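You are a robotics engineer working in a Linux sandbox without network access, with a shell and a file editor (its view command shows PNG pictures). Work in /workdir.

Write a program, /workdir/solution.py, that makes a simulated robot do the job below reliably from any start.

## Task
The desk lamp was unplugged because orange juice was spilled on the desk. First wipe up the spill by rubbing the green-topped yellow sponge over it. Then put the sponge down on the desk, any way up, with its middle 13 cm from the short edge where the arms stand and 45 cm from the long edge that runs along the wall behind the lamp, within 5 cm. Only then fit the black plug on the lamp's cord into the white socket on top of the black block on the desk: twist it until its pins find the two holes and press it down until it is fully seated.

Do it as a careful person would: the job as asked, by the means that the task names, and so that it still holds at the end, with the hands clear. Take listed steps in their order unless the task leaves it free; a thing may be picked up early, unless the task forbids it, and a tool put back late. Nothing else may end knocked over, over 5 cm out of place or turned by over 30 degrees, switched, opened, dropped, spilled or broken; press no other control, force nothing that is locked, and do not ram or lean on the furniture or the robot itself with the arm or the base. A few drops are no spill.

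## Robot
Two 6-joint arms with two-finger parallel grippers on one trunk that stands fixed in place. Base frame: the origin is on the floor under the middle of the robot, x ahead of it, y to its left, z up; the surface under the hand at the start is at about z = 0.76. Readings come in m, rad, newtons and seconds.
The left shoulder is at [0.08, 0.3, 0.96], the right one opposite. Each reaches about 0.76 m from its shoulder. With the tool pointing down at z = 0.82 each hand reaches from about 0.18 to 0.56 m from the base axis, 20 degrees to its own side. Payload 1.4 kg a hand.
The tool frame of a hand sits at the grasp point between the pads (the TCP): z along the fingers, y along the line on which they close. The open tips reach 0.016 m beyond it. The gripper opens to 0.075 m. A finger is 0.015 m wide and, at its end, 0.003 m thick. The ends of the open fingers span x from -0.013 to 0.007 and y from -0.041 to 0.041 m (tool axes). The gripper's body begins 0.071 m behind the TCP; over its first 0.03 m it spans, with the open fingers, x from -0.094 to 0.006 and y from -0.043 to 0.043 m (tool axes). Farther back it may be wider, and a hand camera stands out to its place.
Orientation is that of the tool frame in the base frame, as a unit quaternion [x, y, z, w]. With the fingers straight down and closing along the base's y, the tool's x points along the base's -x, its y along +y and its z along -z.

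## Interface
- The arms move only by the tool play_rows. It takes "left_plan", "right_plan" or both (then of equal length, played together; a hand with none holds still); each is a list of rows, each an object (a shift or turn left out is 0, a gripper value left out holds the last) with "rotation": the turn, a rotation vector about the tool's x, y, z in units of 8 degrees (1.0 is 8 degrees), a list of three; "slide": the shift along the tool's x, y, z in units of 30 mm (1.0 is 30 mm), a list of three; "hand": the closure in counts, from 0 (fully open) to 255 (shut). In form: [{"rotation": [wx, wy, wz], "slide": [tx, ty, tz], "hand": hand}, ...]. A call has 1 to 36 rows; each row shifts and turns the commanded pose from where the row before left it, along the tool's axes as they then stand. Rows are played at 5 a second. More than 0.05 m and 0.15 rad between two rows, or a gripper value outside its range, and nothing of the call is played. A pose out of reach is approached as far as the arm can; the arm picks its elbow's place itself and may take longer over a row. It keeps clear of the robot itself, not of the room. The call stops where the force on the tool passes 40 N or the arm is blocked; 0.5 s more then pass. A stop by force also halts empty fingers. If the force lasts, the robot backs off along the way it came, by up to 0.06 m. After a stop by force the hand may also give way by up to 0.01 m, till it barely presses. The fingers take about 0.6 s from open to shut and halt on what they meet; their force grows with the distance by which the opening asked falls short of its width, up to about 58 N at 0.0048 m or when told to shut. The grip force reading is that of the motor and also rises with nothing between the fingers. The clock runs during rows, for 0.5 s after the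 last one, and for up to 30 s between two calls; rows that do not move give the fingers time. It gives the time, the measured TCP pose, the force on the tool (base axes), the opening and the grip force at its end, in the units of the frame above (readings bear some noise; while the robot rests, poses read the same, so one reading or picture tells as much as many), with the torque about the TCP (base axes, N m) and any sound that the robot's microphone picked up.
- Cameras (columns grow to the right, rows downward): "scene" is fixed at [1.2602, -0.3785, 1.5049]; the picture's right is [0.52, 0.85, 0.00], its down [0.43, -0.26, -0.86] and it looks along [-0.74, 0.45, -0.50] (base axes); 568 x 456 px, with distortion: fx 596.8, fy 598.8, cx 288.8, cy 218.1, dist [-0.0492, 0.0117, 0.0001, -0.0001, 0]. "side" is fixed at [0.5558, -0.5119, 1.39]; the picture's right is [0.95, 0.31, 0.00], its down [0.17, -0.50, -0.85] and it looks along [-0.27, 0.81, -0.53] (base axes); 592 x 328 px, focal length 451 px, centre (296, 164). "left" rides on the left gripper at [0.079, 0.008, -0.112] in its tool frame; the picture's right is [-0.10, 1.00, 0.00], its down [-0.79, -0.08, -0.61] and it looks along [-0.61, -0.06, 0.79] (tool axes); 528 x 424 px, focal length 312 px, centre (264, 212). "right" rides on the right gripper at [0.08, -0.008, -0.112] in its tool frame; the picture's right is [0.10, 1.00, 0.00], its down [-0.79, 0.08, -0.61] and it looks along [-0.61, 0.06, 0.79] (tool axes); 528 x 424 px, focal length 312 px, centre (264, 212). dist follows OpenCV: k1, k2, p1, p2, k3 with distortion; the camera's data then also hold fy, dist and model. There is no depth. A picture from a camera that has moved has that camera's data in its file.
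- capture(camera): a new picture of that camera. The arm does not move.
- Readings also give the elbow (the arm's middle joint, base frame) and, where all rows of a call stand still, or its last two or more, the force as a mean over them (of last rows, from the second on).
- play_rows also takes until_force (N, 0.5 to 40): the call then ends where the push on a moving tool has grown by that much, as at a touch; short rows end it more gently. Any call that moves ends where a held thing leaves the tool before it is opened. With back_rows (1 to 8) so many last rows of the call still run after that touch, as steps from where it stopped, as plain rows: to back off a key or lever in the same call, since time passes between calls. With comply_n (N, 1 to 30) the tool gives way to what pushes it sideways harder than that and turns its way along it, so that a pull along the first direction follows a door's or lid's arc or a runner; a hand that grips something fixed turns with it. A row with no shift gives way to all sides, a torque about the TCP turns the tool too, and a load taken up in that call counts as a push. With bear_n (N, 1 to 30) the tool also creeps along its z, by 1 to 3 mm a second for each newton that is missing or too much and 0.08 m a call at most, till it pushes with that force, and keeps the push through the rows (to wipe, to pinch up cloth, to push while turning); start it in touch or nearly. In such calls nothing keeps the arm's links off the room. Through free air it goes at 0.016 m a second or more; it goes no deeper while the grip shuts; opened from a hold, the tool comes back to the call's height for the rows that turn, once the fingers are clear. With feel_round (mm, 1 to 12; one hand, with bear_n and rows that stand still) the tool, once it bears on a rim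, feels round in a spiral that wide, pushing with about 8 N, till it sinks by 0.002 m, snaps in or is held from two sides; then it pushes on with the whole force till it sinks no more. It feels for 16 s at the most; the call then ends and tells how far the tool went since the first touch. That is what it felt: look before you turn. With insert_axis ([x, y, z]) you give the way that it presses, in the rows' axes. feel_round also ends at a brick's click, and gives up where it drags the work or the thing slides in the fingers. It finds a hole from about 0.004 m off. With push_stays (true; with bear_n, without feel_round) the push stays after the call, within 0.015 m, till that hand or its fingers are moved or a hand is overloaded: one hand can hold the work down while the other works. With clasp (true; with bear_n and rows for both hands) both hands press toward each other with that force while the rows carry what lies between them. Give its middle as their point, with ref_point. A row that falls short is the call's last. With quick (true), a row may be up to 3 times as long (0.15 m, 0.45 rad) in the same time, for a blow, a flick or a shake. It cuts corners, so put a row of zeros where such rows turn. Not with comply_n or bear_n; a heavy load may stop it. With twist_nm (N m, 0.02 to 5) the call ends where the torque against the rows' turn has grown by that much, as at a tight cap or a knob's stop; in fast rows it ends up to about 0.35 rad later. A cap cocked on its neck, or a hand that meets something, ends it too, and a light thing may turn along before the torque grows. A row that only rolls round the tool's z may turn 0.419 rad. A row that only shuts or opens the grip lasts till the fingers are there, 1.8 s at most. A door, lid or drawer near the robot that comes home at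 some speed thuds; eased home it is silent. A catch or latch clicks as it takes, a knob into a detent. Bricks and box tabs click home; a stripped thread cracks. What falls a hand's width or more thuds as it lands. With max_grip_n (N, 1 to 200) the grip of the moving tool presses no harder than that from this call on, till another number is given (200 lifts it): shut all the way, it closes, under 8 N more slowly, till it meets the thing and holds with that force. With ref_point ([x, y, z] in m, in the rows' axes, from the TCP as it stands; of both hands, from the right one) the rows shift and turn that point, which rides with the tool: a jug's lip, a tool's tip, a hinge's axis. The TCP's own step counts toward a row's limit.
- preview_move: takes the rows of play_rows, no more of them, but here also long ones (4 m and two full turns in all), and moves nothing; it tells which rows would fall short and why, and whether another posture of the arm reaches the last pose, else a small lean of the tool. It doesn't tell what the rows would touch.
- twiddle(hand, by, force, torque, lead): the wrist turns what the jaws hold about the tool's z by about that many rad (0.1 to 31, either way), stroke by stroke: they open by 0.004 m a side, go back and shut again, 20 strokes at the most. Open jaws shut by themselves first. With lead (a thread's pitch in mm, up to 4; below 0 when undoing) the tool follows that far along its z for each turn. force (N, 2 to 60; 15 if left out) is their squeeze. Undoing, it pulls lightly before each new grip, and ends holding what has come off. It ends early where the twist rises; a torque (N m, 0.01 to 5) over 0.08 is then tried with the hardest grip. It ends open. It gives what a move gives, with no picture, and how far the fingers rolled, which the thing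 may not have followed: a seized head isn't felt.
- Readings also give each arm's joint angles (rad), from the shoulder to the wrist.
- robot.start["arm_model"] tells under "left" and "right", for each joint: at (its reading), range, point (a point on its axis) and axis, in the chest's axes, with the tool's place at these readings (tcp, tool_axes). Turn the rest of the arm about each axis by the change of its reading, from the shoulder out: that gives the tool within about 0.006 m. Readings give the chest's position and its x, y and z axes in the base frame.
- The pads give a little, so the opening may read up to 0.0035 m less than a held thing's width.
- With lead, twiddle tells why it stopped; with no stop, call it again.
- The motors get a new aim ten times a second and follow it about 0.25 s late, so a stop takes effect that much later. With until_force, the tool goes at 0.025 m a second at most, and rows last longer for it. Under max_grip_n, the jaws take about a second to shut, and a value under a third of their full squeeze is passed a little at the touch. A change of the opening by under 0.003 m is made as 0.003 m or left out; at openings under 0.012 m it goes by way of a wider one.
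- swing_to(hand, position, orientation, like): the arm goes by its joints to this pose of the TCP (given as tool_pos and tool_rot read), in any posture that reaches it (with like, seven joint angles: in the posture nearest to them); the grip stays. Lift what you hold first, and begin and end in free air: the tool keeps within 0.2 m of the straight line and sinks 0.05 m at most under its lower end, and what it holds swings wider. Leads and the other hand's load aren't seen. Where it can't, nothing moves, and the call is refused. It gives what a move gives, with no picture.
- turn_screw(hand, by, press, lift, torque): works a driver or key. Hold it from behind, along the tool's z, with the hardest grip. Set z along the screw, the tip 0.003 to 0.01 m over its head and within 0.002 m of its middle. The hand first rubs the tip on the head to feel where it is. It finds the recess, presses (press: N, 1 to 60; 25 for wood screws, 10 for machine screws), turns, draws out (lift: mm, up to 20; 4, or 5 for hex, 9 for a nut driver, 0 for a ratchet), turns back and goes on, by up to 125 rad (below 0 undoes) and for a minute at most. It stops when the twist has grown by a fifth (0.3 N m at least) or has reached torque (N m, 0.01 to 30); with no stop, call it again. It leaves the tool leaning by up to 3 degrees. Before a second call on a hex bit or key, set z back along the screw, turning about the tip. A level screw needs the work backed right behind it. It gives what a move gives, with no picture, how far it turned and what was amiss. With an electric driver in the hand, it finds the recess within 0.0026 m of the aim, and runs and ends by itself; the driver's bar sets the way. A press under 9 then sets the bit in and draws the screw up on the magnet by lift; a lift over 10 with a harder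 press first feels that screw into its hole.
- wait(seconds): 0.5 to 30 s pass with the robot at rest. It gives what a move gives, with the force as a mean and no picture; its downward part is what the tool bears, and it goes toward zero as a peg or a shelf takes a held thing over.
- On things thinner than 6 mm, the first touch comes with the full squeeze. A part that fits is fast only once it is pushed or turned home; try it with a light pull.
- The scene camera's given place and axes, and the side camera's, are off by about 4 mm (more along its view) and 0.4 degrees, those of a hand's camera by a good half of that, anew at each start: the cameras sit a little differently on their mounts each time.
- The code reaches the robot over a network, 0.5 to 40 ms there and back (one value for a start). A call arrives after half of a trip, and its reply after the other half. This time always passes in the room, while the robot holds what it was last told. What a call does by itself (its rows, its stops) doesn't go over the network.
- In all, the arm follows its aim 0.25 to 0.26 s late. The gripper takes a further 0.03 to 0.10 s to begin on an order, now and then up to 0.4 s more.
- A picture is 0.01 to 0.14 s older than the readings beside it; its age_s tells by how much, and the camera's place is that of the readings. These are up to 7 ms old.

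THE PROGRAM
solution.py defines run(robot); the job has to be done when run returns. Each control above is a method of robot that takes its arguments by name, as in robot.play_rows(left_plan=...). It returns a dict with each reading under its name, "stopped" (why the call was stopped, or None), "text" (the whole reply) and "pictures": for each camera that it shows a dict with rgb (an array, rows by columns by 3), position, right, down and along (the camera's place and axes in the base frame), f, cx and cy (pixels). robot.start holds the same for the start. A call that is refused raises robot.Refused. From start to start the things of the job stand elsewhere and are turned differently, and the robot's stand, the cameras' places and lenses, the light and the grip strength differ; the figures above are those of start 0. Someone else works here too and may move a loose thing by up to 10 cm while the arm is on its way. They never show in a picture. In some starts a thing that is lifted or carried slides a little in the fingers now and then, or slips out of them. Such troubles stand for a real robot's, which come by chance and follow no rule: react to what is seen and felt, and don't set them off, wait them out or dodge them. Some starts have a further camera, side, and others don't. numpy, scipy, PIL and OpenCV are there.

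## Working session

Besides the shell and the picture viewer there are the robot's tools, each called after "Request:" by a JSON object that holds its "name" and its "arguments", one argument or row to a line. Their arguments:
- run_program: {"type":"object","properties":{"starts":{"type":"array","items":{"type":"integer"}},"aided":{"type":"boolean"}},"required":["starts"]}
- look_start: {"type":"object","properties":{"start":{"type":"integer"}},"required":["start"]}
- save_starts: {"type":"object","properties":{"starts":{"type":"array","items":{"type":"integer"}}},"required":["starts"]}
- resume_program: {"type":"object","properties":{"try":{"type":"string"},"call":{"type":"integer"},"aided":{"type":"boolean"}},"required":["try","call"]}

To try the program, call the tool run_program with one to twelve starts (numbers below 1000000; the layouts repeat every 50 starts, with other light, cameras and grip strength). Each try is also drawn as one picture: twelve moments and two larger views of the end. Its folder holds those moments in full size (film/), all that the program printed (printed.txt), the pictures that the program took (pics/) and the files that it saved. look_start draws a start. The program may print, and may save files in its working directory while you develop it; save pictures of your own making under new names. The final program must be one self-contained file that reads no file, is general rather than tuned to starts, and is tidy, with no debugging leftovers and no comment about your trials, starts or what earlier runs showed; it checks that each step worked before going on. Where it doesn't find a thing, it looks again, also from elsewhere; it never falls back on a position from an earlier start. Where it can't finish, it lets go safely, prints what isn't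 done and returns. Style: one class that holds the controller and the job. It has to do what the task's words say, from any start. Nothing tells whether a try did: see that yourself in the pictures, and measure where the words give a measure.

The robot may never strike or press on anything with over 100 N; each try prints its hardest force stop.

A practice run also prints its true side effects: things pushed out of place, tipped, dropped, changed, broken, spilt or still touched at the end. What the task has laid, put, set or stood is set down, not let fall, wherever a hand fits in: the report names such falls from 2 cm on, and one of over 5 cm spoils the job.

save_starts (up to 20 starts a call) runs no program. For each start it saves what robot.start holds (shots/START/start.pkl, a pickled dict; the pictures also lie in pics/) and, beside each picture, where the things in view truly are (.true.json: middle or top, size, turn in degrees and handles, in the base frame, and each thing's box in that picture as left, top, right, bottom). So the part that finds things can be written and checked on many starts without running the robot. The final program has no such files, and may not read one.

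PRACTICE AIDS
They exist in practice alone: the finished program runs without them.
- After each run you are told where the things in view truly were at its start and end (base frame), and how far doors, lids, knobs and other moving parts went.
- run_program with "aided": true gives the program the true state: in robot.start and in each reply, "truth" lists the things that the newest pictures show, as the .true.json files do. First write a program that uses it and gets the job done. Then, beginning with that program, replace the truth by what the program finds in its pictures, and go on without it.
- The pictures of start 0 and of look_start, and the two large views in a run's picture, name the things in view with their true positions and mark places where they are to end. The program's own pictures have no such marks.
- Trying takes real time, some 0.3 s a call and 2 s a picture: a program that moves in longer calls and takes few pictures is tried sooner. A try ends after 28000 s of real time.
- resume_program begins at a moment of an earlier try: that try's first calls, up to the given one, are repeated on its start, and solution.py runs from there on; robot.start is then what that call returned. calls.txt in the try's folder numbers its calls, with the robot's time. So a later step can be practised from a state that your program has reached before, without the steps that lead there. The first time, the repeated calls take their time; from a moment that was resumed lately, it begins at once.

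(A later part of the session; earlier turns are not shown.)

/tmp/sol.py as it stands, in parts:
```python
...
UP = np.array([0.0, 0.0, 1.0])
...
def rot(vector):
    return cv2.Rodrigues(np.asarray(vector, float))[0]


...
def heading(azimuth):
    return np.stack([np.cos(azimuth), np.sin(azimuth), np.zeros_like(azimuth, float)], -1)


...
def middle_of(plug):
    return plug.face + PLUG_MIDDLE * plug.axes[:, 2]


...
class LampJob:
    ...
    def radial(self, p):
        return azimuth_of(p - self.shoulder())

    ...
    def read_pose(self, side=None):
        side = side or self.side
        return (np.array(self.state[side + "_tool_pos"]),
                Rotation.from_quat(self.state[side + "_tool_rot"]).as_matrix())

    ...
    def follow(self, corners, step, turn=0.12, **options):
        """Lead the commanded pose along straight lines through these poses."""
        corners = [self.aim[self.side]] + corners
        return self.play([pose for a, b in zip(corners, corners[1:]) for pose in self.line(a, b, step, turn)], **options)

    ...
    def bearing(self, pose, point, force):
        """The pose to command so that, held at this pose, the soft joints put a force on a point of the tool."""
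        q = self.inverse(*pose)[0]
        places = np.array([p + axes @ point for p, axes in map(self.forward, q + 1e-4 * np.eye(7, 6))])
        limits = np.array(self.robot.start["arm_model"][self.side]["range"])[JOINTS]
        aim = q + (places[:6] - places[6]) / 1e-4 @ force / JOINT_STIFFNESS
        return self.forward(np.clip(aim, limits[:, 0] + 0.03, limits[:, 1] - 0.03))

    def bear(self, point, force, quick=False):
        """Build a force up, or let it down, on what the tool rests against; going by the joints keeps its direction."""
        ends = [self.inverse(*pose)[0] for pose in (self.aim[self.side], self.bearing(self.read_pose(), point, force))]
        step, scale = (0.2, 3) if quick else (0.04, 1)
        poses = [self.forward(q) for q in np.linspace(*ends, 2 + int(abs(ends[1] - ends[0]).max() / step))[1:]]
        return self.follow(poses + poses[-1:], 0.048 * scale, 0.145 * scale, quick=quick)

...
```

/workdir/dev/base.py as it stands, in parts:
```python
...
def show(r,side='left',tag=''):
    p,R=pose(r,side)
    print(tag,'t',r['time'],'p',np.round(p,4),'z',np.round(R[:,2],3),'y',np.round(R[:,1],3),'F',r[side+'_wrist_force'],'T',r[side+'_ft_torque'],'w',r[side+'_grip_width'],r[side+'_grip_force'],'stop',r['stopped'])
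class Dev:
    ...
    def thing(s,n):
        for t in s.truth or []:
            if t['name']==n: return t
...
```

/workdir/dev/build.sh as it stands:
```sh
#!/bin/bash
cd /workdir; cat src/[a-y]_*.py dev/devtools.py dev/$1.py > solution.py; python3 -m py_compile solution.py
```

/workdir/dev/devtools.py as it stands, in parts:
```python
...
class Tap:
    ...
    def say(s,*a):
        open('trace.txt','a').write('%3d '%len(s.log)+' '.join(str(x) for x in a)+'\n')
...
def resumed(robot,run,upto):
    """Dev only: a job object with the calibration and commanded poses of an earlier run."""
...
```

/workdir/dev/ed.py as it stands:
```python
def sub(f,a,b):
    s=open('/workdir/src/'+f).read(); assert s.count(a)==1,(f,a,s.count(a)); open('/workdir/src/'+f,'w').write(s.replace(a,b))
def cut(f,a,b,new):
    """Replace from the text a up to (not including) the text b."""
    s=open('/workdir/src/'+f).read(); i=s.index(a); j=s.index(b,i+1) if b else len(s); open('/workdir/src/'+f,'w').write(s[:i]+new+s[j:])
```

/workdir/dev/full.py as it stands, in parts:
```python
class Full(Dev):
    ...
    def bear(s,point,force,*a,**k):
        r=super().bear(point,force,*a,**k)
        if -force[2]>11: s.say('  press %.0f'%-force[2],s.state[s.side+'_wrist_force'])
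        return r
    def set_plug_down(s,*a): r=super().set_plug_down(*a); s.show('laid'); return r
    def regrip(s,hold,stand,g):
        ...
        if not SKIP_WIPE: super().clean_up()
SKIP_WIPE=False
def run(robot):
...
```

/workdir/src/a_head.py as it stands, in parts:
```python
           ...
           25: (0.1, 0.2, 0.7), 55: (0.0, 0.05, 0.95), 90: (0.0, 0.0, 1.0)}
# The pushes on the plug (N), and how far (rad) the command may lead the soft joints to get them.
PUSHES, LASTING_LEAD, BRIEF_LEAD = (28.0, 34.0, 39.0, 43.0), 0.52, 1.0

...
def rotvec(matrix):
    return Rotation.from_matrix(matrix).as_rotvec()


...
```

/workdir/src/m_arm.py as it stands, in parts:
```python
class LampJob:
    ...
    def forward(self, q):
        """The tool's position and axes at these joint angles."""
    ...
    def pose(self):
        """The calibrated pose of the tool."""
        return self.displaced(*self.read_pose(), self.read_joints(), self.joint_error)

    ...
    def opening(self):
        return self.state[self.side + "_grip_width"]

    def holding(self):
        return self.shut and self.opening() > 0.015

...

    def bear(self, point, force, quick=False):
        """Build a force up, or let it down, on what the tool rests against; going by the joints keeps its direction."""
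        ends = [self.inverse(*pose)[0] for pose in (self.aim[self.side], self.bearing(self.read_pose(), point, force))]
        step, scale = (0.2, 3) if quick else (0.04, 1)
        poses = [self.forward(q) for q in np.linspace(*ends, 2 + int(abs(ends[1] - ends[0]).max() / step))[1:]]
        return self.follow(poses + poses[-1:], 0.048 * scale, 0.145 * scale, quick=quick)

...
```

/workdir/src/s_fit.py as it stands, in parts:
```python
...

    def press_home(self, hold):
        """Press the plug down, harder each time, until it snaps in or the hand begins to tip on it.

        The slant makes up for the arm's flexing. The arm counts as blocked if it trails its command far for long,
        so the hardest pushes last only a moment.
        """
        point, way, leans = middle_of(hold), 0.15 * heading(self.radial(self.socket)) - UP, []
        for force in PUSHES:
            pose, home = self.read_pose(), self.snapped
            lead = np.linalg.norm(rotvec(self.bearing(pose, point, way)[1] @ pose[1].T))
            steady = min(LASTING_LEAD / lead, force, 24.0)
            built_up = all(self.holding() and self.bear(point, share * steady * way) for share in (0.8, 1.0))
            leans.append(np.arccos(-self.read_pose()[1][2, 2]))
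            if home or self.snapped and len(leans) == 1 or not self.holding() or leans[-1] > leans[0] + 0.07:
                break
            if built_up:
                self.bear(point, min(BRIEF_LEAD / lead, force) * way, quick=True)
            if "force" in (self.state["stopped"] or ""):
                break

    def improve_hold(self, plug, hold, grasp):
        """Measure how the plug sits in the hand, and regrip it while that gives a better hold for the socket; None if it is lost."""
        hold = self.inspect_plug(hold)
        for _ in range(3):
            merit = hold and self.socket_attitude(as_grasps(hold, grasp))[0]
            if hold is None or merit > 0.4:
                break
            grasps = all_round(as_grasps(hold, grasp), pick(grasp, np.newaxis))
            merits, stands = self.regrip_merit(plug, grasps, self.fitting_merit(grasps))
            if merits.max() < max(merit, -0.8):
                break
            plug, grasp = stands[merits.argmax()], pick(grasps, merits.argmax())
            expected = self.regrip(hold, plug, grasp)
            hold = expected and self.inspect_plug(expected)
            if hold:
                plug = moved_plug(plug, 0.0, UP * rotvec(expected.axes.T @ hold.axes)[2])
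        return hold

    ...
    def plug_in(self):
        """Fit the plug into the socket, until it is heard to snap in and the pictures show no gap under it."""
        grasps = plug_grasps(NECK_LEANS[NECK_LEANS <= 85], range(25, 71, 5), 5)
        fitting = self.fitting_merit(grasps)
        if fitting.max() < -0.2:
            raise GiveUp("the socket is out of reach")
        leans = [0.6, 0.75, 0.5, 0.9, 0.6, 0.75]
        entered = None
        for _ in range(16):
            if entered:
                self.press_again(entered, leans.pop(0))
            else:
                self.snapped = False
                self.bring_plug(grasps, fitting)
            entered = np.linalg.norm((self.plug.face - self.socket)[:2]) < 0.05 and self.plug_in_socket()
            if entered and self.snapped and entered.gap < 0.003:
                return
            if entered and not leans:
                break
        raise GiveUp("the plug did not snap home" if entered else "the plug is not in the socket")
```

```bash
cd /workdir && cat > dev/e20.py <<'E'
def run(robot):
    d=resumed(robot,'049_start57',190)
    hold=Record(**[n for n in d.notes if 'hold' in n][-1]['hold']); pt=middle_of(hold); d.shut=True
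    def st(tag):
        t=d.thing('lamp plug'); d.show(tag+' z%.1f t%.1f'%((t['centre'][2]+sum(t['foot_top_z']))/3*1000-815.5,d.state['time']))
    st('begin')
    out=heading(d.radial(d.socket)); way=-UP+0.15*out; p0,A0=d.read_pose()
    def aim(g,e):
        A=rot(np.cross(UP,out)*np.radians(e))@A0; return d.bearing((p0+(A0-A)@pt,A),pt,g*way)
    d.follow([aim(14,0)]*2,0.02); st('14')
    for f,e in ((14,3),(28,2),(28,4),(31,4),(31,6),(34,4),(34,6)):
        d.follow([aim((f+14)/2,e/2),aim(f,e),aim((f+14)/2,e),aim(14,e/2)],0.148,0.44,quick=True); st('%d e%.0f rows %d'%(f,e,len(d.robot.log[-1][1]['right_plan'])))
        if d.snapped or d.state['stopped']: break
        d.follow([aim(14,0)]*2,0.02)
    d.bear(pt,-2*UP); st('end')
E
bash dev/build.sh e20
```

```text
(no output)
```

Request:
{"name": "resume_program", "arguments": {
  "try": "049_start57",
  "call": 190,
  "aided": true
}}

```text
start 57: the program ran to its end; ended at 278 s after 5 calls; force stops 0; side effects: lamp plug is still touched; picture: runs/055_start57/film.png
truly, at the start (base frame, m): sponge middle [0.547, -0.115, 0.776]; desk middle [0.817, -1.001, 0.38], turned -45.0 degrees; lamp plug middle [0.724, -0.306, 0.789], turned -112.0 degrees; desk socket middle [0.785, -0.177, 0.794], turned -45.0 degrees; coin middle [0.315, -0.506, 0.761], turned 105.0 degrees; coin middle [0.371, -0.499, 0.761], turned 5.0 degrees; magnifying glass middle [0.205, -0.502, 0.769], turned -33.0 degrees; coin middle [0.417, -0.523, 0.761], turned 55.0 degrees; coin middle [0.368, -0.552, 0.761], turned -45.0 degrees; note checker middle [0.636, -0.467, 0.804], turned -45.0 degrees
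truly, at the end (base frame, m): sponge middle [0.369, -0.303, 0.776]; desk middle [0.817, -1.001, 0.38], turned -45.0 degrees; lamp plug middle [0.785, -0.177, 0.816], turned -45.0 degrees; desk socket middle [0.785, -0.177, 0.794], turned -45.0 degrees; lamp cord middle [0.853, -0.289, 0.8]; eraser middle [0.767, -0.364, 0.766], turned -20.0 degrees; note checker middle [0.636, -0.467, 0.804], turned -45.0 degrees; desk lamp switch middle [0.989, -0.396, 0.785], turned to 12.0 degrees (shut -12.0, open 12.0); socket block cord middle [0.846, -0.116, 0.538]; note checker switch middle [0.697, -0.505, 0.851], turned to -12.0 degrees (shut -12.0, open 12.0)
truly, parts that move: desk lamp switch turns from -12 (shut) to 12 (open) degrees: 12 at the start, 12 to 12 on the way, 12 at the end; note checker switch turns from -12 (shut) to 12 (open) degrees: -12 at the start, -12 to -12 on the way, -12 at the end
```

```bash
cd /workdir && cat $(ls -d runs/* | tail -1)/trace.txt | tr -s ' ' | cut -c1-170
```

```text
 0 begin z4.5 t270.9 p [ 781.7 -172.7 831.8] az 6 lean 71 F [5.1, 1.2, 10.8] w 0.0249 ([0.785, -0.177, 0.82], -45.0, 1)
 1 14 z4.2 t272.1 p [ 780.5 -171.6 830.5] az 6 lean 72 F [4.6, 1.3, 12.3] w 0.0249 ([0.784, -0.177, 0.82], -45.0, 2)
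 2 14 e3 rows 4 z3.5 t273.4 p [ 781.6 -171.7 830.3] az 6 lean 70 F [-0.2, -0.1, 13.0] w 0.0249 ([0.785, -0.177, 0.819], -45.0, 1)
 4 ! ['heard: snap']
 4 28 e2 rows 4 z0.2 t275.8 p [ 781.3 -172.7 827.4] az 6 lean 71 F [7.1, 0.3, 11.8] w 0.0249 ([0.785, -0.177, 0.816], -45.0, 0)
 5 end z0.2 t277.9 p [ 784.4 -172.6 833.7] az 6 lean 72 F [0.9, -0.4, 1.2] w 0.0249 ([0.785, -0.177, 0.816], -45.0, 0)
```

```bash
cd /workdir && python3 - <<'E'
import sys; sys.path.insert(0,'dev')
from ed import *
cut('s_fit.py','    def press_home(self, hold):','    def improve_hold','''    def press_home(self, hold):
        """Press the plug down, harder each time, until it has snapped in.

        The flexing arm cants the plug, so it is rocked outward, lest its pins jam. The arm counts as blocked if it
        trails its command far for long, so the hardest pushes last only a moment.
        """
        point, out = middle_of(hold), heading(self.radial(self.socket))
        way, (p, axes) = 0.15 * out - UP, self.read_pose()

        def push(force, outward=0.0, sideways=0.0):
            rocked = rot(outward * np.cross(UP, out) + sideways * out) @ axes
            return self.bearing((p + (axes - rocked) @ point, rocked), point, force * way)

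        lead = np.linalg.norm(rotvec(push(1.0)[1] @ axes.T))
        steady = min(LASTING_LEAD / lead, 22.0)
        self.bear(point, 0.85 * steady * way)
        p, axes = self.read_pose()
        for force, rock in PUSHES:
            if not (self.holding() and self.follow([push(steady, *tilt) for tilt in rock * ROCKING], 0.02, 0.03)):
                break
            home, peak = self.snapped, min(BRIEF_LEAD / lead, PUSHES[0][0] if self.snapped else force)
            stroke = [push(steady + share * (peak - steady), 0.6 * rock) for share in (0.5, 1.0, 0.5, 0.0)]
            if not self.follow(stroke, 0.148, 0.44, quick=True) or home:
                break

''')
sub('a_head.py','''# The pushes on the plug (N), and how far (rad) the command may lead the soft joints to get them.
PUSHES, LASTING_LEAD, BRIEF_LEAD = (28.0, 34.0, 39.0, 43.0), 0.52, 1.0''','''# The pushes on the plug (N), each with how far it is rocked (rad), and the rocking's shares outward and sideways.
PUSHES = ((28.0, 0.05), (31.0, 0.07), (34.0, 0.04), (34.0, 0.1), (37.0, -0.04), (37.0, 0.07))
ROCKING = np.array([[0.0, 0.0], [1.0, 0.0], [0.5, 0.7], [0.5, -0.7], [1.0, 0.0], [0.0, 0.0], [0.4, 0.0]])
# How far (rad) the command may lead the soft joints.
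LASTING_LEAD, BRIEF_LEAD = 0.45, 1.05''')
sub('m_arm.py','''    def bear(self, point, force, quick=False):''','''    def bear(self, point, force):''')
sub('m_arm.py','''        step, scale = (0.2, 3) if quick else (0.04, 1)
        poses = [self.forward(q) for q in np.linspace(*ends, 2 + int(abs(ends[1] - ends[0]).max() / step))[1:]]
        return self.follow(poses + poses[-1:], 0.048 * scale, 0.145 * scale, quick=quick)''','''        poses = [self.forward(q) for q in np.linspace(*ends, 2 + int(abs(ends[1] - ends[0]).max() / 0.04))[1:]]
        return self.follow(poses + poses[-1:], 0.048, 0.145)''')
sub('s_fit.py','leans = [0.6, 0.75, 0.5, 0.9, 0.6, 0.75]','leans = [0.6, 0.75, 0.5, 0.9]')
t=open('dev/full.py').read()
t=t.replace("    def set_plug_down(s,*a)","""    def follow(s,c,step,turn=0.12,**k):
        r=super().follow(c,step,turn,**k); t=s.thing('lamp plug')
        if turn in (0.03,0.44): s.say('  press %s%s'%('Q' if k else 'R','%.1f'%((t['centre'][2]+sum(t['foot_top_z']))/3*1000-815.5) if t else ''),s.state[s.side+'_wrist_force'],'lean %.0f'%np.degrees(np.arccos(-s.pose()[1][2,2])),s.opening())
        return r
    def set_plug_down(s,*a)""").replace("""        if -force[2]>11: s.say('  press %.0f'%-force[2],s.state[s.side+'_wrist_force'])
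""","")
open('dev/full.py','w').write(t)
E
sed -i 's/^SKIP_WIPE=False/SKIP_WIPE=True/' dev/full.py; bash dev/build.sh full; cat src/q_plan.py
```

```text
    # ------------------------------------------------------ planning for the plug

    def reach_merit(self, plug, grasps):
        """For each grasp, how well the hand gets to the plug; 1 is with room to spare, below 0 it cannot."""
        p, axes = tool_at(plug.face, plug.axes, grasps)
        before = p - APPROACH * axes[..., 2]
        way = np.stack([p, before, before + 0.04 * UP])
        merit = np.minimum(self.margin(np.stack([p, before, p + 0.04 * UP]), axes).min(0) / 0.18, 1.0)
        for opening in np.unique(grasps.opening):
            same = (grasps.opening == opening) & (merit > -1)
            merit[same] = np.minimum(merit[same], self.clearance(way[:, same], axes[same], opening).min(0) / 0.01)
        return merit

    def pick_merit(self, plug, grasps):
        return self.reach_merit(plug, grasps) - cord_trouble(plug, grasps)

    @staticmethod
    def way_off(axes):
        """The step that takes the open fingers off the upright plug and out from under its cord."""
        return 0.012 * UP - 0.028 * unit(axes[..., 2] * [1, 1, 0])

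    def socket_merit(self, grasps, attitude):
        """For each grasp, how well the hand can fit the plug in this attitude; with some it only goes half in."""
        gap = np.outer(np.where(grasps.deep, 0.0, 0.011), UP)
        p, axes = tool_at(self.socket + gap, attitude, grasps)
        reach = self.margin(np.stack([p, p + 0.045 * UP - gap]), axes).min(0) / 0.18
        room = np.minimum(self.clearance(p, axes, 0.036) + 0.006 * ~grasps.deep, self.wall_room(p + self.way_off(axes), axes) + 0.006)
        aside = abs(wrap(azimuth_of(axes[..., 1]) - np.pi / 2 - self.radial(self.socket)))
        return np.minimum(np.minimum(reach, room / 0.006), 1.0) - 0.08 * aside

    def socket_attitudes(self, turn=0.0):
        """The attitudes in which the plug can be set into the holes, each with its cost: upright is best, a slight tilt reaches farther."""
        across = heading(self.radial(self.socket) + np.pi / 2)
        return [(rot(-tilt * across) @ rot(UP * (self.desk_azimuth + flip + turn)), 3.0 * tilt)
                for flip, tilt in product((0.0, np.pi), (0.0, 0.07, 0.14, 0.21))]

    def fitting_merit(self, grasps):
        """For each grasp, how well the hand can fit the plug, also if that sits a little turned in the fingers."""
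        merits = np.array([[self.socket_merit(grasps, axes) - cost for axes, cost in self.socket_attitudes(turn)]
                           for turn in (0.0, -0.15, 0.15)]).max(1)
        return np.minimum(merits[0], 0.7 * merits[0] + 0.3 * np.maximum(merits.min(0), -1.0))

    def socket_attitude(self, grasp):
        """The merit of fitting the plug with this grasp, and its attitude for that."""
        return max(((self.socket_merit(grasp, axes)[0] - cost, axes) for axes, cost in self.socket_attitudes()),
                   key=lambda option: option[0])

    def plan_plug(self, plug, grasps, fitting):
        """The best of these grasps both for taking the plug and for fitting it, and its merit."""
        taking = self.pick_merit(plug, grasps)
        merit = (np.minimum(taking, fitting) + 0.1 * (taking + fitting - 2)
                 - 0.25 * abs(grasps.lean - 0.9) - 0.1 * ~grasps.deep)
        return merit.argmax(), merit.max()

    def cord_spots(self, plug, stretches):
        """The azimuth in which the cord runs to the lamp, and free spots within its reach with its swing and stretch."""
        lamp = self.socket + rot(UP * self.desk_azimuth) @ LAMP_FROM_SOCKET
        run, slack = azimuth_of(lamp - middle_of(plug)), np.linalg.norm((lamp - self.plug_home)[:2])
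        spots = [(np.r_[(lamp - (slack + stretch) * heading(run + swing))[:2], DESK_Z + 0.02], swing, stretch)
                 for swing, stretch in product((0.0, -0.12, -0.24, -0.36, 0.12), stretches)]
        return run, [spot for spot in spots if self.room_distance(spot[0]) > 0.04] or spots[:1]

    def regrip_merit(self, plug, grasps, fitting):
        """For each grasp, how well the hand gets to it by letting the plug turn in loose fingers, and where the plug stands for that.

        The fingers keep it from falling over as long as they run along its pins.
        """
        spots = self.cord_spots(plug, (0.0, 0.03, 0.06))[1]
        stands = [put_plug(stood_up(plug), spot, swing) for spot, swing, _ in spots]
        merits = np.array([np.minimum(self.reach_merit(stand, grasps) - 0.3 * cord_trouble(stand, grasps), fitting)
                           - 0.3 * abs(swing) - 7.0 * stretch
                           for stand, (_, swing, stretch) in zip(stands, spots)])
        return merits.max(0) - 0.3 * grasps.axes[:, 0, 1] ** 2 - 0.2, [stands[k] for k in merits.argmax(0)]

    def better_places(self, plug, grasps, fitting):
        """Poses in which the plug could be put down, each with the merit of going on from where it comes to rest.

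        The springy cord lets it stand, or lie to the right or left of the cord's run, and undoes most of any other turn.
        """
        run, spots = self.cord_spots(plug, (0.0, 0.04))
        tipped = {tilt: moved_plug(stood_up(plug), 0.0, -np.radians(tilt) * heading(run)) for tilt in ENDINGS}
        rests = [with_slack_cord(tipped[tilt], run) for tilt in (-90, 0, 90)]
        aside = plug.axes[:, 2] @ heading(run + np.pi / 2)
        if abs(aside) > 0.5:
            rests[2 * int(aside > 0)] = plug
        good, turns, places = np.nonzero(fitting > 0.2)[0][::3], np.radians(np.arange(-75, 76, 25)), []
        for spot, swing, stretch in spots:
            merits = np.clip([[self.plan_plug(put_plug(rest, spot, swing + 0.3 * turn), pick(grasps, good), fitting[good])[1]
                               for turn in turns] for rest in rests], -0.6, 1.0)
            merits = (merits + minimum_filter1d(merits, 3, mode="nearest")) / 2
            merits[1] = (merits[0] + merits[2]) / 2 if stretch else merits[1]
            for (tilt, chances), k in product(ENDINGS.items(), range(len(turns))):
                place = put_plug(tipped[tilt], spot, swing + turns[k])
                repeats = sum(np.exp(-np.square(np.r_[(place.face - old.face) / 0.06, rotvec(place.axes @ old.axes.T) / 0.7]).sum())
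                              for old in self.places_tried)
                place.merit = chances @ merits[:, k] - 0.15 * abs(turns[k]) - 0.3 * abs(swing) - 2.0 * stretch - 0.3 * repeats
                places.append(place)
        return places

    def plan_shift(self, places, holds, taking):
        """The best of these holds for moving the plug, the place to move it to, and the merit of the plan."""
        plans = []
        for place in places:
            ease = np.minimum(taking, self.reach_merit(place, holds))
            ease -= 0.1 * abs(np.sin(holds.lean) - 0.8)
            merit = min(ease.max() + 0.15, 0.75) + 3 * min(ease.max() - 0.15, 0.0) + place.merit - 0.75
            plans.append((merit, pick(holds, ease.argmax()), place))
        return max(plans, key=lambda plan: plan[0])

    def shift_holds(self, plug):
        """The holds, of any slant, by which the plug is best taken off the desk, and their merits."""
        holds = plug_grasps(NECK_LEANS, range(-110, 111, 10), 6)
        taking = self.pick_merit(plug, holds)
        keep = np.argsort(-taking)[:400:2]
        return pick(holds, keep), taking[keep]
```

Request:
{"name": "run_program", "arguments": {
  "starts": [57,58,7,47,41,35,54,80,61,82],
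  "aided": true
}}

```text
start 57: the program ran to its end; ended at 161 s after 115 calls; force stops 0; side effects: sponge was laid on the spill, not wiped over it; picture: runs/056_start57/film.png
truly, at the start (base frame, m): sponge middle [0.547, -0.115, 0.776]; desk middle [0.817, -1.001, 0.38], turned -45.0 degrees; lamp plug middle [0.724, -0.306, 0.789], turned -112.0 degrees; desk socket middle [0.785, -0.177, 0.794], turned -45.0 degrees; coin middle [0.315, -0.506, 0.761], turned 105.0 degrees; coin middle [0.371, -0.499, 0.761], turned 5.0 degrees; magnifying glass middle [0.205, -0.502, 0.769], turned -33.0 degrees; coin middle [0.417, -0.523, 0.761], turned 55.0 degrees; coin middle [0.368, -0.552, 0.761], turned -45.0 degrees; note checker middle [0.636, -0.467, 0.804], turned -45.0 degrees
truly, at the end (base frame, m): sponge middle [0.547, -0.115, 0.776]; desk middle [0.817, -1.001, 0.38], turned -45.0 degrees; lamp plug middle [0.784, -0.177, 0.816], turned -45.0 degrees; desk socket middle [0.785, -0.177, 0.794], turned -45.0 degrees; coin middle [0.315, -0.506, 0.761], turned 105.0 degrees; coin middle [0.371, -0.499, 0.761], turned 5.0 degrees; magnifying glass middle [0.205, -0.502, 0.769], turned -33.0 degrees; coin middle [0.417, -0.523, 0.761], turned 55.0 degrees; coin middle [0.368, -0.552, 0.761], turned -45.0 degrees; note checker middle [0.636, -0.467, 0.804], turned -45.0 degrees
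truly, parts that move: note checker switch turns from -12 (shut) to 12 (open) degrees: -12 at the start, -12 to -12 on the way, -12 at the end; desk lamp switch turns from -12 (shut) to 12 (open) degrees: 12 at the start, 12 to 12 on the way, 12 at the end
The job is done.

start 58: the program ran to its end; ended at 341 s after 272 calls; force stops 0; side effects: sponge was laid on the spill, not wiped over it; picture: runs/056_start58/film.png
truly, at the start (base frame, m): sponge middle [0.563, 0.215, 0.776]; desk middle [1.385, -0.23, 0.38], turned 0.0 degrees; lamp plug middle [0.791, 0.194, 0.789], turned -101.0 degrees; desk socket middle [0.78, 0.33, 0.794], turned 0.0 degrees
truly, at the end (base frame, m): sponge middle [0.561, 0.221, 0.776]; desk middle [1.385, -0.23, 0.38], turned 0.0 degrees; lamp plug middle [0.727, 0.224, 0.78], turned -162.0 degrees; desk socket middle [0.78, 0.33, 0.794], turned 0.0 degrees; magnifying glass middle [0.6, -0.31, 0.769], turned 12.0 degrees
truly, parts that move: note checker switch turns from -12 (shut) to 12 (open) degrees: -12 at the start, -12 to -12 on the way, -12 at the end; desk lamp switch turns from -12 (shut) to 12 (open) degrees: 12 at the start, 12 to 12 on the way, 12 at the end
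Not done: fit the plug (the plug lies where the hand cannot take it).

start 7: the program ran to its end; ended at 131 s after 98 calls; force stops 0; side effects: sponge was laid on the spill, not wiped over it; picture: runs/056_start7/film.png
truly, at the start (base frame, m): sponge middle [0.547, -0.115, 0.776]; desk middle [0.817, -1.001, 0.38], turned -45.0 degrees; lamp plug middle [0.724, -0.306, 0.789], turned -112.0 degrees; desk socket middle [0.785, -0.177, 0.794], turned -45.0 degrees; coin middle [0.315, -0.506, 0.761], turned 105.0 degrees; magnifying glass middle [0.205, -0.502, 0.769], turned -33.0 degrees; coin middle [0.371, -0.499, 0.761], turned 5.0 degrees; coin middle [0.417, -0.523, 0.761], turned 55.0 degrees; coin middle [0.368, -0.552, 0.761], turned -45.0 degrees
truly, at the end (base frame, m): sponge middle [0.547, -0.115, 0.776]; desk middle [0.817, -1.001, 0.38], turned -45.0 degrees; lamp plug middle [0.785, -0.177, 0.816], turned -45.0 degrees; desk socket middle [0.785, -0.177, 0.794], turned -45.0 degrees; coin middle [0.315, -0.506, 0.761], turned 105.0 degrees; coin middle [0.371, -0.499, 0.761], turned 5.0 degrees; magnifying glass middle [0.205, -0.502, 0.769], turned -33.0 degrees; coin middle [0.417, -0.523, 0.761], turned 55.0 degrees; coin middle [0.368, -0.552, 0.761], turned -45.0 degrees; ruler middle [0.209, -0.64, 0.761], turned -44.0 degrees; note checker middle [0.636, -0.467, 0.804], turned -45.0 degrees
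truly, parts that move: note checker switch turns from -12 (shut) to 12 (open) degrees: -12 at the start, -12 to -12 on the way, -12 at the end; desk lamp switch turns from -12 (shut) to 12 (open) degrees: 12 at the start, 12 to 12 on the way, 12 at the end
The job is done.

start 47: the program ran to its end; ended at 199 s after 160 calls; force stops 0; side effects: sponge was laid on the spill, not wiped over it; picture: runs/056_start47/film.png
truly, at the start (base frame, m): sponge middle [0.345, 0.27, 0.776]; desk middle [1.135, -0.18, 0.38], turned 0.0 degrees; lamp plug middle [0.465, 0.175, 0.778], turned -143.0 degrees; desk socket middle [0.53, 0.38, 0.794], turned 0.0 degrees; coin middle [0.465, -0.14, 0.761], turned 50.0 degrees; coin middle [0.43, -0.185, 0.761], turned 150.0 degrees; coin middle [0.515, -0.125, 0.761], turned 100.0 degrees; magnifying glass middle [0.35, -0.26, 0.769], turned 12.0 degrees; coin middle [0.5, -0.18, 0.761], turned 0.0 degrees; note checker middle [0.63, 0.07, 0.804], turned 0.0 degrees; note checker switch middle [0.7, 0.086, 0.851], turned to -12.0 degrees (shut -12.0, open 12.0)
truly, at the end (base frame, m): sponge middle [0.345, 0.27, 0.776]; desk middle [1.135, -0.18, 0.38], turned 0.0 degrees; lamp plug middle [0.53, 0.38, 0.816], turned 0.0 degrees; desk socket middle [0.53, 0.38, 0.794], turned 0.0 degrees; magnifying glass middle [0.35, -0.26, 0.769], turned 12.0 degrees; ruler middle [0.45, -0.355, 0.761], turned 1.0 degrees; coin middle [0.43, -0.185, 0.761], turned 150.0 degrees; coin middle [0.465, -0.14, 0.761], turned 50.0 degrees; coin middle [0.5, -0.18, 0.761], turned 0.0 degrees; coin middle [0.515, -0.125, 0.761], turned 100.0 degrees; lamp cord middle [0.639, 0.391, 0.791]; eraser middle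 [0.65, 0.235, 0.766], turned 25.0 degrees; note checker middle [0.63, 0.07, 0.804], turned 0.0 degrees; calculator middle [0.65, -0.22, 0.77], turned -8.0 degrees
truly, parts that move: note checker switch turns from -12 (shut) to 12 (open) degrees: -12 at the start, -12 to -12 on the way, -12 at the end; desk lamp switch turns from -12 (shut) to 12 (open) degrees: 12 at the start, 12 to 12 on the way, 12 at the end
The job is done.

start 41: the program ran to its end; ended at 139 s after 105 calls; force stops 0; side effects: sponge was laid on the spill, not wiped over it; picture: runs/056_start41/film.png
truly, at the start (base frame, m): sponge middle [0.44, 0.246, 0.776]; desk middle [1.235, -0.18, 0.38], turned 0.0 degrees; lamp plug middle [0.558, 0.262, 0.781], turned -156.0 degrees; desk socket middle [0.63, 0.38, 0.794], turned 0.0 degrees; coin middle [0.53, -0.185, 0.761], turned 150.0 degrees; magnifying glass middle [0.45, -0.26, 0.769], turned 12.0 degrees; coin middle [0.565, -0.14, 0.761], turned 50.0 degrees; coin middle [0.615, -0.125, 0.761], turned 100.0 degrees; coin middle [0.6, -0.18, 0.761], turned 0.0 degrees
truly, at the end (base frame, m): sponge middle [0.44, 0.246, 0.776]; desk middle [1.235, -0.18, 0.38], turned 0.0 degrees; lamp plug middle [0.63, 0.38, 0.816], turned -180.0 degrees; desk socket middle [0.63, 0.38, 0.794], turned 0.0 degrees; magnifying glass middle [0.45, -0.26, 0.769], turned 12.0 degrees; coin middle [0.53, -0.185, 0.761], turned 150.0 degrees; ruler middle [0.55, -0.355, 0.761], turned 1.0 degrees; coin middle [0.565, -0.14, 0.761], turned 50.0 degrees; coin middle [0.6, -0.18, 0.761], turned 0.0 degrees; coin middle [0.615, -0.125, 0.761], turned 100.0 degrees
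truly, parts that move: desk lamp switch turns from -12 (shut) to 12 (open) degrees: 12 at the start, 12 to 12 on the way, 12 at the end; note checker switch turns from -12 (shut) to 12 (open) degrees: -12 at the start, -12 to -12 on the way, -12 at the end
The job is done.

start 35: the program ran to its end; ended at 135 s after 105 calls; force stops 0; side effects: sponge was laid on the spill, not wiped over it; picture: runs/056_start35/film.png
truly, at the start (base frame, m): sponge middle [0.367, 0.251, 0.776]; desk middle [1.185, -0.18, 0.38], turned 0.0 degrees; lamp plug middle [0.499, 0.189, 0.79], turned -137.0 degrees; desk socket middle [0.58, 0.38, 0.794], turned 0.0 degrees; magnifying glass middle [0.4, -0.26, 0.769], turned 12.0 degrees; ruler middle [0.5, -0.355, 0.761], turned 1.0 degrees; coin middle [0.48, -0.185, 0.761], turned 150.0 degrees; coin middle [0.55, -0.18, 0.761], turned 0.0 degrees; coin middle [0.515, -0.14, 0.761], turned 50.0 degrees; coin middle [0.565, -0.125, 0.761], turned 100.0 degrees; calculator middle [0.7, -0.22, 0.77], turned -8.0 degrees; highlighter middle [0.81, -0.27, 0.769], turned 75.0 degrees; lamp cord middle [0.658, 0.309, 0.787]; usb stick middle [0.79, -0.12, 0.764], turned 40.0 degrees
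truly, at the end (base frame, m): sponge middle [0.367, 0.251, 0.776]; desk middle [1.185, -0.18, 0.38], turned 0.0 degrees; lamp plug middle [0.58, 0.38, 0.816], turned 180.0 degrees; desk socket middle [0.58, 0.38, 0.794], turned 0.0 degrees; magnifying glass middle [0.4, -0.26, 0.769], turned 12.0 degrees; ruler middle [0.5, -0.355, 0.761], turned 1.0 degrees; coin middle [0.48, -0.185, 0.761], turned 150.0 degrees; coin middle [0.515, -0.14, 0.761], turned 50.0 degrees; coin middle [0.55, -0.18, 0.761], turned 0.0 degrees; coin middle [0.565, -0.125, 0.761], turned 100.0 degrees; lamp cord middle [0.701, 0.343, 0.794]
truly, parts that move: note checker switch turns from -12 (shut) to 12 (open) degrees: -12 at the start, -12 to -12 on the way, -12 at the end; desk lamp switch turns from -12 (shut) to 12 (open) degrees: 12 at the start, 12 to 12 on the way, 12 at the end
The job is done.

start 54: the program ran to its end; ended at 121 s after 96 calls; force stops 0; side effects: sponge was laid on the spill, not wiped over it; picture: runs/056_start54/film.png
truly, at the start (base frame, m): sponge middle [0.518, 0.158, 0.776]; desk middle [1.335, -0.28, 0.38], turned 0.0 degrees; lamp plug middle [0.687, 0.076, 0.789], turned 134.0 degrees; desk socket middle [0.73, 0.28, 0.794], turned 0.0 degrees
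truly, at the end (base frame, m): sponge middle [0.517, 0.157, 0.776]; desk middle [1.335, -0.28, 0.38], turned 0.0 degrees; lamp plug middle [0.73, 0.28, 0.816], turned 180.0 degrees; desk socket middle [0.73, 0.28, 0.794], turned 0.0 degrees; magnifying glass middle [0.55, -0.36, 0.769], turned 12.0 degrees; coin middle [0.63, -0.285, 0.761], turned 150.0 degrees; coin middle [0.665, -0.24, 0.761], turned 50.0 degrees
truly, parts that move: note checker switch turns from -12 (shut) to 12 (open) degrees: -12 at the start, -12 to -12 on the way, -12 at the end; desk lamp switch turns from -12 (shut) to 12 (open) degrees: 12 at the start, 12 to 12 on the way, 12 at the end
The job is done.

start 80: the program ran to its end; ended at 195 s after 137 calls; force stops 0; side effects: sponge was laid on the spill, not wiped over it; picture: runs/056_start80/film.png
truly, at the start (base frame, m): sponge middle [0.539, 0.254, 0.776]; desk middle [1.335, -0.18, 0.38], turned 0.0 degrees; lamp plug middle [0.703, 0.261, 0.789], turned -94.0 degrees; desk socket middle [0.73, 0.38, 0.794], turned 0.0 degrees; magnifying glass middle [0.55, -0.26, 0.769], turned 12.0 degrees
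truly, at the end (base frame, m): sponge middle [0.539, 0.254, 0.776]; desk middle [1.335, -0.18, 0.38], turned 0.0 degrees; lamp plug middle [0.73, 0.38, 0.816], turned 0.0 degrees; desk socket middle [0.73, 0.38, 0.794], turned 0.0 degrees; magnifying glass middle [0.55, -0.26, 0.769], turned 12.0 degrees; coin middle [0.63, -0.185, 0.761], turned 150.0 degrees; ruler middle [0.65, -0.355, 0.761], turned 1.0 degrees
truly, parts that move: note checker switch turns from -12 (shut) to 12 (open) degrees: -12 at the start, -12 to -12 on the way, -12 at the end; desk lamp switch turns from -12 (shut) to 12 (open) degrees: 12 at the start, 12 to 12 on the way, 12 at the end
The job is done.

start 61: the program ran to its end; ended at 163 s after 120 calls; force stops 0; side effects: sponge was laid on the spill, not wiped over it; picture: runs/056_start61/film.png
truly, at the start (base frame, m): sponge middle [0.515, 0.172, 0.776]; desk middle [1.335, -0.28, 0.38], turned 0.0 degrees; lamp plug middle [0.744, 0.128, 0.789], turned 117.0 degrees; desk socket middle [0.73, 0.28, 0.794], turned 0.0 degrees
truly, at the end (base frame, m): sponge middle [0.5, 0.176, 0.776]; desk middle [1.335, -0.28, 0.38], turned 0.0 degrees; lamp plug middle [0.73, 0.28, 0.816], turned 180.0 degrees; desk socket middle [0.73, 0.28, 0.794], turned 0.0 degrees; magnifying glass middle [0.55, -0.36, 0.769], turned 12.0 degrees; coin middle [0.63, -0.285, 0.761], turned 150.0 degrees; coin middle [0.665, -0.24, 0.761], turned 50.0 degrees
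truly, parts that move: note checker switch turns from -12 (shut) to 12 (open) degrees: -12 at the start, -12 to -12 on the way, -12 at the end; desk lamp switch turns from -12 (shut) to 12 (open) degrees: 12 at the start, 12 to 12 on the way, 12 at the end
The job is done.

start 82: the program ran to its end; ended at 208 s after 167 calls; force stops 0; side effects: sponge was laid on the spill, not wiped over it; picture: runs/056_start82/film.png
truly, at the start (base frame, m): sponge middle [0.418, 0.274, 0.776]; desk middle [1.235, -0.18, 0.38], turned 0.0 degrees; lamp plug middle [0.601, 0.161, 0.781], turned -125.0 degrees; desk socket middle [0.63, 0.38, 0.794], turned 0.0 degrees; coin middle [0.53, -0.185, 0.761], turned 150.0 degrees; magnifying glass middle [0.45, -0.26, 0.769], turned 12.0 degrees; coin middle [0.565, -0.14, 0.761], turned 50.0 degrees; coin middle [0.615, -0.125, 0.761], turned 100.0 degrees; coin middle [0.6, -0.18, 0.761], turned 0.0 degrees
truly, at the end (base frame, m): sponge middle [0.418, 0.274, 0.776]; desk middle [1.235, -0.18, 0.38], turned 0.0 degrees; lamp plug middle [0.63, 0.38, 0.816], turned 0.0 degrees; desk socket middle [0.63, 0.38, 0.794], turned 0.0 degrees; magnifying glass middle [0.45, -0.26, 0.769], turned 12.0 degrees; ruler middle [0.55, -0.355, 0.761], turned 1.0 degrees; coin middle [0.53, -0.185, 0.761], turned 150.0 degrees; coin middle [0.565, -0.14, 0.761], turned 50.0 degrees; coin middle [0.6, -0.18, 0.761], turned 0.0 degrees; coin middle [0.615, -0.125, 0.761], turned 100.0 degrees
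truly, parts that move: note checker switch turns from -12 (shut) to 12 (open) degrees: -12 at the start, -12 to -12 on the way, -12 at the end; desk lamp switch turns from -12 (shut) to 12 (open) degrees: 12 at the start, 12 to 12 on the way, 12 at the end
The job is done.
```

```bash
cd /workdir && python3 dev/rep.py 056
```

```text
7 : P(t1 m0.80) P(t2 m0.82) take(63 0.51/c0.4) a0.77 a0.77 s(-2,-2,12 slip) s(2,-2,-12) pR4.5 snap pQ0.5 pR0.5 pQ0.5 gap0.3 | calls 99
35 : P(t5 m0.84) P(t5 m0.82) take(50 1.00/c0.0) a1.00 a1.00 s(0,-1,13) s(-2,-3,-13) pR3.8 snap pQ0.5 pR0.2 pQ0.2 gap0.5 | calls 106
41 : P(t63 m0.88) P(t63 m0.81) take(55 1.00/c0.0) a0.92 a0.92 s(0,1,12) s(2,-0,-15 slip) snap pR0.2 pQ0.2 gap0.5 | calls 106
47 : P(t89 m0.82) P(t88 m0.82) shift0.49 take(ring110 1.00/c0.0) laid P(t88 m0.85) take(80 0.75/c0.0) a0.79 a0.79 s(0,-0,12) s(-2,-2,-13) gap6.2 take(35 0.91/c0.1) snap pR0.5 pQ0.5 gap0.7 | calls 165
54 : P(t3 m0.82) P(t2 m0.83) take(63 0.87/c0.0) a0.94 a0.94 s(-0,-1,13) s(-0,-2,-14) snap pR0.2 pQ0.2 gap0.5 | calls 97
57 : P(t3 m0.85) P(t3 m0.71) shift0.20 take(63 0.40/c0.0) a0.56 a0.56 s(2,0,10) s(-0,-1,-8) pR9.5 pQ7.8 pR5.2 pQ3.5 pR3.5 pQ3.5 pR2.2 snap pQ0.5 pR0.5 pQ0.5 gap0.3 | calls 116
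58 : P(t3 m0.88) P(t3 m0.86) shift-5.37 take(65 -0.99/c1.0) a-7.01 laid RGT a-7.33 laid RGF P(t51 m0.75) shift0.10 take(65 0.48/c0.0) a-0.54 laid RGT a0.03 laid RGF P(t47 m0.79) shift-0.60 take(75 0.74/c0.1) a-1.03 a-1.03 shift-2.04 laid P(t76 m0.76) shift-0.20 take(100 0.32/c0.1) laid P(t74 m0.66) shift-2.08 | calls 285
61 : P(t1 m0.85) P(t1 m0.90) shift0.05 take(60 0.55/c0.4) a0.49 a0.49 s(3,0,12) s(-1,-6,-8) pR6.2 pQ4.8 pR4.5 pQ2.5 pR2.5 pQ2.5 pR1.5 snap pQ0.5 !hand): the held thing left the tool; the comman [] pR0.5 gap0.6 | calls 121
80 : P(t1 m0.87) P(t1 m0.84) take(63 1.00/c0.0) a0.95 a0.95 s(-6,-3,9 slip) s(-1,-2,-2) s(-0,-1,-2) s(-1,-3,-10) pR4.8 pQ3.5 pR1.5 snap pQ1.5 pR0.5 pQ0.5 gap0.4 | calls 138
82 : P(t54 m0.72) P(t53 m0.68) shift0.87 take(78 1.00/c0.0) laid P(t87 m0.82) take(80 0.90/c0.1) a0.93 a0.93 s(-1,0,12) s(-0,-2,-16) gap2.0 take(35 0.94/c0.1) snap pR0.2 pQ0.2 gap0.4 | calls 172
```

```bash
cd /workdir && python3 dev/rep.py 056 58 | cut -c1-140; grep -h "regrip" runs/04[4-9]_*/trace.txt | awk '{print $3}' | sort | uniq -c; grep -l "regrip False" runs/04[4-9]_*/trace.txt; for r in 045 046 047; do grep -h "take \|took p\|laid\|regrip\|attitude\|plug " runs/${r}_start8/trace.txt | tr -s ' ' | cut -c1-140 | head -12; echo; done
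```

```text
== 58
 19 sponge [562.2 220.6 775.5] 123 ([0.563, 0.215, 0.776])
 45 plug [792.3 200.7 778.1] tilt 3 pins 80 match 0.88 sure 0.31 n5 ([0.791, 0.194, 0.789], -101.0, 1)
 64 plug [791.8 201.1 778.3] tilt 3 pins 78 match 0.86 sure 0.29 n5 ([0.791, 0.194, 0.789], -101.0, 1)
 64 shift -5.37 [736.6 212.9 779.0] tilt 0
 64 take True 65 merit -0.99/c1.0
 82 took p [782.3 202.0 811.1] az -22 lean 68 F [-5.2, 0.4, 2.6] w 0.0247 ([0.791, 0.194, 0.79], -99.0, 1)
 87 inspect [-2.1 -0.3 3.8] [-3.8 -0.7 4.6] 0.77
 88 attitude -7.01 tilt 12
 95 laid p [696.6 238.4 811.3] az 49 lean 65 F [-1.4, 0.5, 1.4] w 0.0247 ([0.703, 0.24, 0.79], -29.0, 4)
 97 regrip True expect 64 p [698.3 238.8 811.8] az 49 lean 66 F [-0.3, 0.0, 0.7] w 0.0239 ([0.702, 0.24, 0.789], -83.0, 27)
102 inspect [0.4 1.4 -5.3] [-16.6 -23.2 26.1] 0.69
103 attitude -7.33 tilt 0
108 laid p [698.9 247.7 811.5] az -60 lean 65 F [3.5, 0.6, 0.4] w 0.0239 ([0.703, 0.239, 0.789], 169.0, 29)
110 regrip False expect 90 p [698.1 246.4 810.2] az -60 lean 66 F [2.5, 0.8, 1.5] w 0.0 ([0.718, 0.231, 0.78], -144.0, 48)
124 plug [728.1 250.4 774.0] tilt 51 pins 17 match 0.75 sure 0.80 n3 ([0.731, 0.235, 0.78], -162.0, 50)
124 shift 0.10 [735.1 244.0 774.7] tilt 55
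124 take True 65 merit 0.48/c0.0
137 took p [729.0 226.7 796.7] az -22 lean 55 F [-8.0, 2.3, 2.6] w 0.0242 ([0.723, 0.236, 0.781], -147.0, 52)
142 inspect [4.6 -2.6 -4.7] [-3.8 -14.9 5.8] 0.71
143 attitude -0.54 tilt 0
150 laid p [749.5 201.8 815.2] az 26 lean 65 F [-7.5, 1.4, 2.6] w 0.0239 ([0.749, 0.195, 0.791], -117.0, 15)
152 regrip True expect 26 p [752.2 202.0 818.6] az 26 lean 66 F [7.6, -2.4, -0.6] w 0.0242 ([0.755, 0.192, 0.79], -163.0, 22)
158 inspect [7.3 -7.5 -4.2] [15.5 -15.0 -5.8] 0.79
159 attitude 0.03 tilt 0
167 laid p [750.2 201.9 818.2] az 26 lean 65 F [-6.2, 1.7, 2.5] w 0.0239 ([0.752, 0.193, 0.79], -164.0, 22)
169 regrip False expect 20 p [751.2 202.6 820.1] az 26 lean 66 F [-4.8, 0.7, -0.1] w 0.019 ([0.75, 0.19, 0.788], 178.0, 28)
183 plug [735.9 180.5 772.7] tilt 47 pins 152 match 0.79 sure 0.93 n3 ([0.739, 0.181, 0.78], 151.0, 49)
183 shift -0.60 [737.2 239.6 778.7] tilt 55
183 take True 75 merit 0.74/c0.1
196 took p [739.8 200.2 795.4] az 23 lean 51 F [6.1, 0.5, 0.7] w 0.0244 ([0.733, 0.181, 0.781], 144.0, 61)
201 inspect [1.3 -0.9 -3.8] [10.5 -9.4 1.0] 0.66
202 attitude -1.03 tilt 0
202 attitude -1.03 tilt 0
202 shift -2.04 [779.4 229.4 778.7] tilt 55
210 laid p [777.2 205.5 798.2] az -29 lean 72 F [-8.3, 1.8, 1.4] w 0.0244 ([0.782, 0.216, 0.785], 141.0, 55)
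234 plug [778.2 225.4 776.3] tilt 76 pins 179 match 0.76 sure 0.19 n5 ([0.78, 0.208, 0.78], 180.0, 77)
234 shift -0.20 [729.6 238.5 779.0] tilt 55
234 take True 100 merit 0.32/c0.1
253 took p [777.9 204.4 787.8] az -50 lean 66 F [-4.0, 0.0, 2.3] w 0.025 ([0.781, 0.212, 0.78], 175.0, 75)
261 laid p [729.4 219.2 798.8] az -60 lean 60 F [-5.8, 0.3, 1.9] w 0.025 ([0.734, 0.223, 0.786], 122.0, 54)
285 plug [721.0 239.3 776.4] tilt 74 pins 30 match 0.66 sure 0.03 n5 ([0.727, 0.224, 0.78], -162.0, 75)
285 shift -2.08 [735.8 241.2 778.0] tilt 90

      2 False
      7 True
runs/045_start31/trace.txt
runs/049_start8/trace.txt
 36 plug [793.9 198.2 778.4] tilt 3 pins 78 match 0.90 sure 0.46 n3 ([0.791, 0.194, 0.789], -101.0, 1)
 98 plug [793.7 198.3 778.5] tilt 3 pins 80 match 0.88 sure 0.29 n5 ([0.791, 0.194, 0.789], -101.0, 1)
 98 take True 65 merit -0.07
112 took p [782.5 199.6 813.4] az 5 lean 68 F [-7.3, 1.6, 0.5] w 0.0238 ([0.794, 0.193, 0.79], -101.0, 3)
118 attitude -13.26 tilt 0
118 attitude -13.26 tilt 0
123 laid p [732.0 207.6 816.7] az -7 lean 59 F [0.7, -0.2, 1.9] w 0.0238 ([0.74, 0.211, 0.793], -113.0, 25)
147 plug [744.1 213.8 775.9] tilt 69 pins 123 match 0.73 sure 0.40 n5 ([0.742, 0.2, 0.781], -63.0, 70)
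147 take True 70 merit 0.83
159 took p [738.8 185.8 789.3] az -39 lean 67 F [-2.8, 1.6, 1.9] w 0.0241 ([0.743, 0.2, 0.78], -63.0, 70)
169 laid p [718.9 225.7 808.1] az -87 lean 43 F [-4.0, 0.1, 0.9] w 0.0238 ([0.729, 0.235, 0.793], -148.0, 57)
193 plug [729.3 250.9 776.7] tilt 71 pins 173 match 0.70 sure 0.09 n5 ([0.725, 0.236, 0.781], -74.0, 70)

 46 plug [793.2 198.6 778.2] tilt 2 pins 82 match 0.88 sure 0.36 n5 ([0.791, 0.194, 0.789], -101.0, 1)
109 plug [793.2 198.7 778.3] tilt 3 pins 74 match 0.89 sure 0.24 n5 ([0.791, 0.194, 0.789], -101.0, 1)
109 take True 65 merit -0.32/c0.4
123 took p [784.4 200.8 811.1] az -1 lean 68 F [-8.8, 0.9, 2.1] w 0.0244 ([0.793, 0.192, 0.79], -102.0, 3)
129 attitude -12.96 tilt 0
129 attitude -12.96 tilt 0
135 laid p [732.7 208.9 812.0] az -15 lean 56 F [-3.5, 1.7, 1.3] w 0.0244 ([0.738, 0.211, 0.79], -116.0, 25)
154 plug [746.6 215.3 775.7] tilt 68 pins 117 match 0.73 sure 0.59 n4 ([0.745, 0.201, 0.781], -66.0, 70)
154 take True 82 merit 0.70/c0.0
166 took p [740.0 190.4 790.8] az -72 lean 46 F [-8.5, 3.0, 1.5] w 0.0249 ([0.746, 0.202, 0.781], -66.0, 70)
172 attitude 0.70 tilt 0
172 attitude 0.70 tilt 0

 45 plug [794.8 199.4 778.5] tilt 3 pins 83 match 0.88 sure 0.42 n5 ([0.791, 0.194, 0.789], -101.0, 1)
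110 plug [793.7 199.1 778.7] tilt 3 pins 76 match 0.89 sure 0.32 n5 ([0.791, 0.194, 0.789], -101.0, 1)
110 take True 65 merit -0.14/c0.3
122 took p [788.4 200.3 813.1] az 1 lean 68 F [-4.6, 1.2, 0.9] w 0.0238 ([0.796, 0.193, 0.789], -103.0, 6)
150 plug [724.9 196.1 775.7] tilt 69 pins 130 match 0.72 sure 0.28 n5 ([0.726, 0.182, 0.781], -51.0, 70)
150 take True 90 merit 0.86/c0.0
185 plug [738.7 212.0 776.4] tilt 69 pins 120 match 0.68 sure 0.52 n5 ([0.739, 0.198, 0.781], -66.0, 70)
185 take True 75 merit 0.87/c0.0
198 took p [738.6 183.9 788.0] az -41 lean 64 F [-8.7, 3.2, 2.2] w 0.0238 ([0.739, 0.199, 0.78], -64.0, 72)
201 laid p [719.9 227.8 827.4] az -86 lean 46 F [0.4, -0.7, -0.4] w 0.0 ([0.735, 0.232, 0.781], -74.0, 70)
225 plug [738.9 246.8 776.7] tilt 70 pins 110 match 0.73 sure 0.39 n5 ([0.735, 0.232, 0.781], -74.0, 70)
225 take True 78 merit 0.94/c0.1
```

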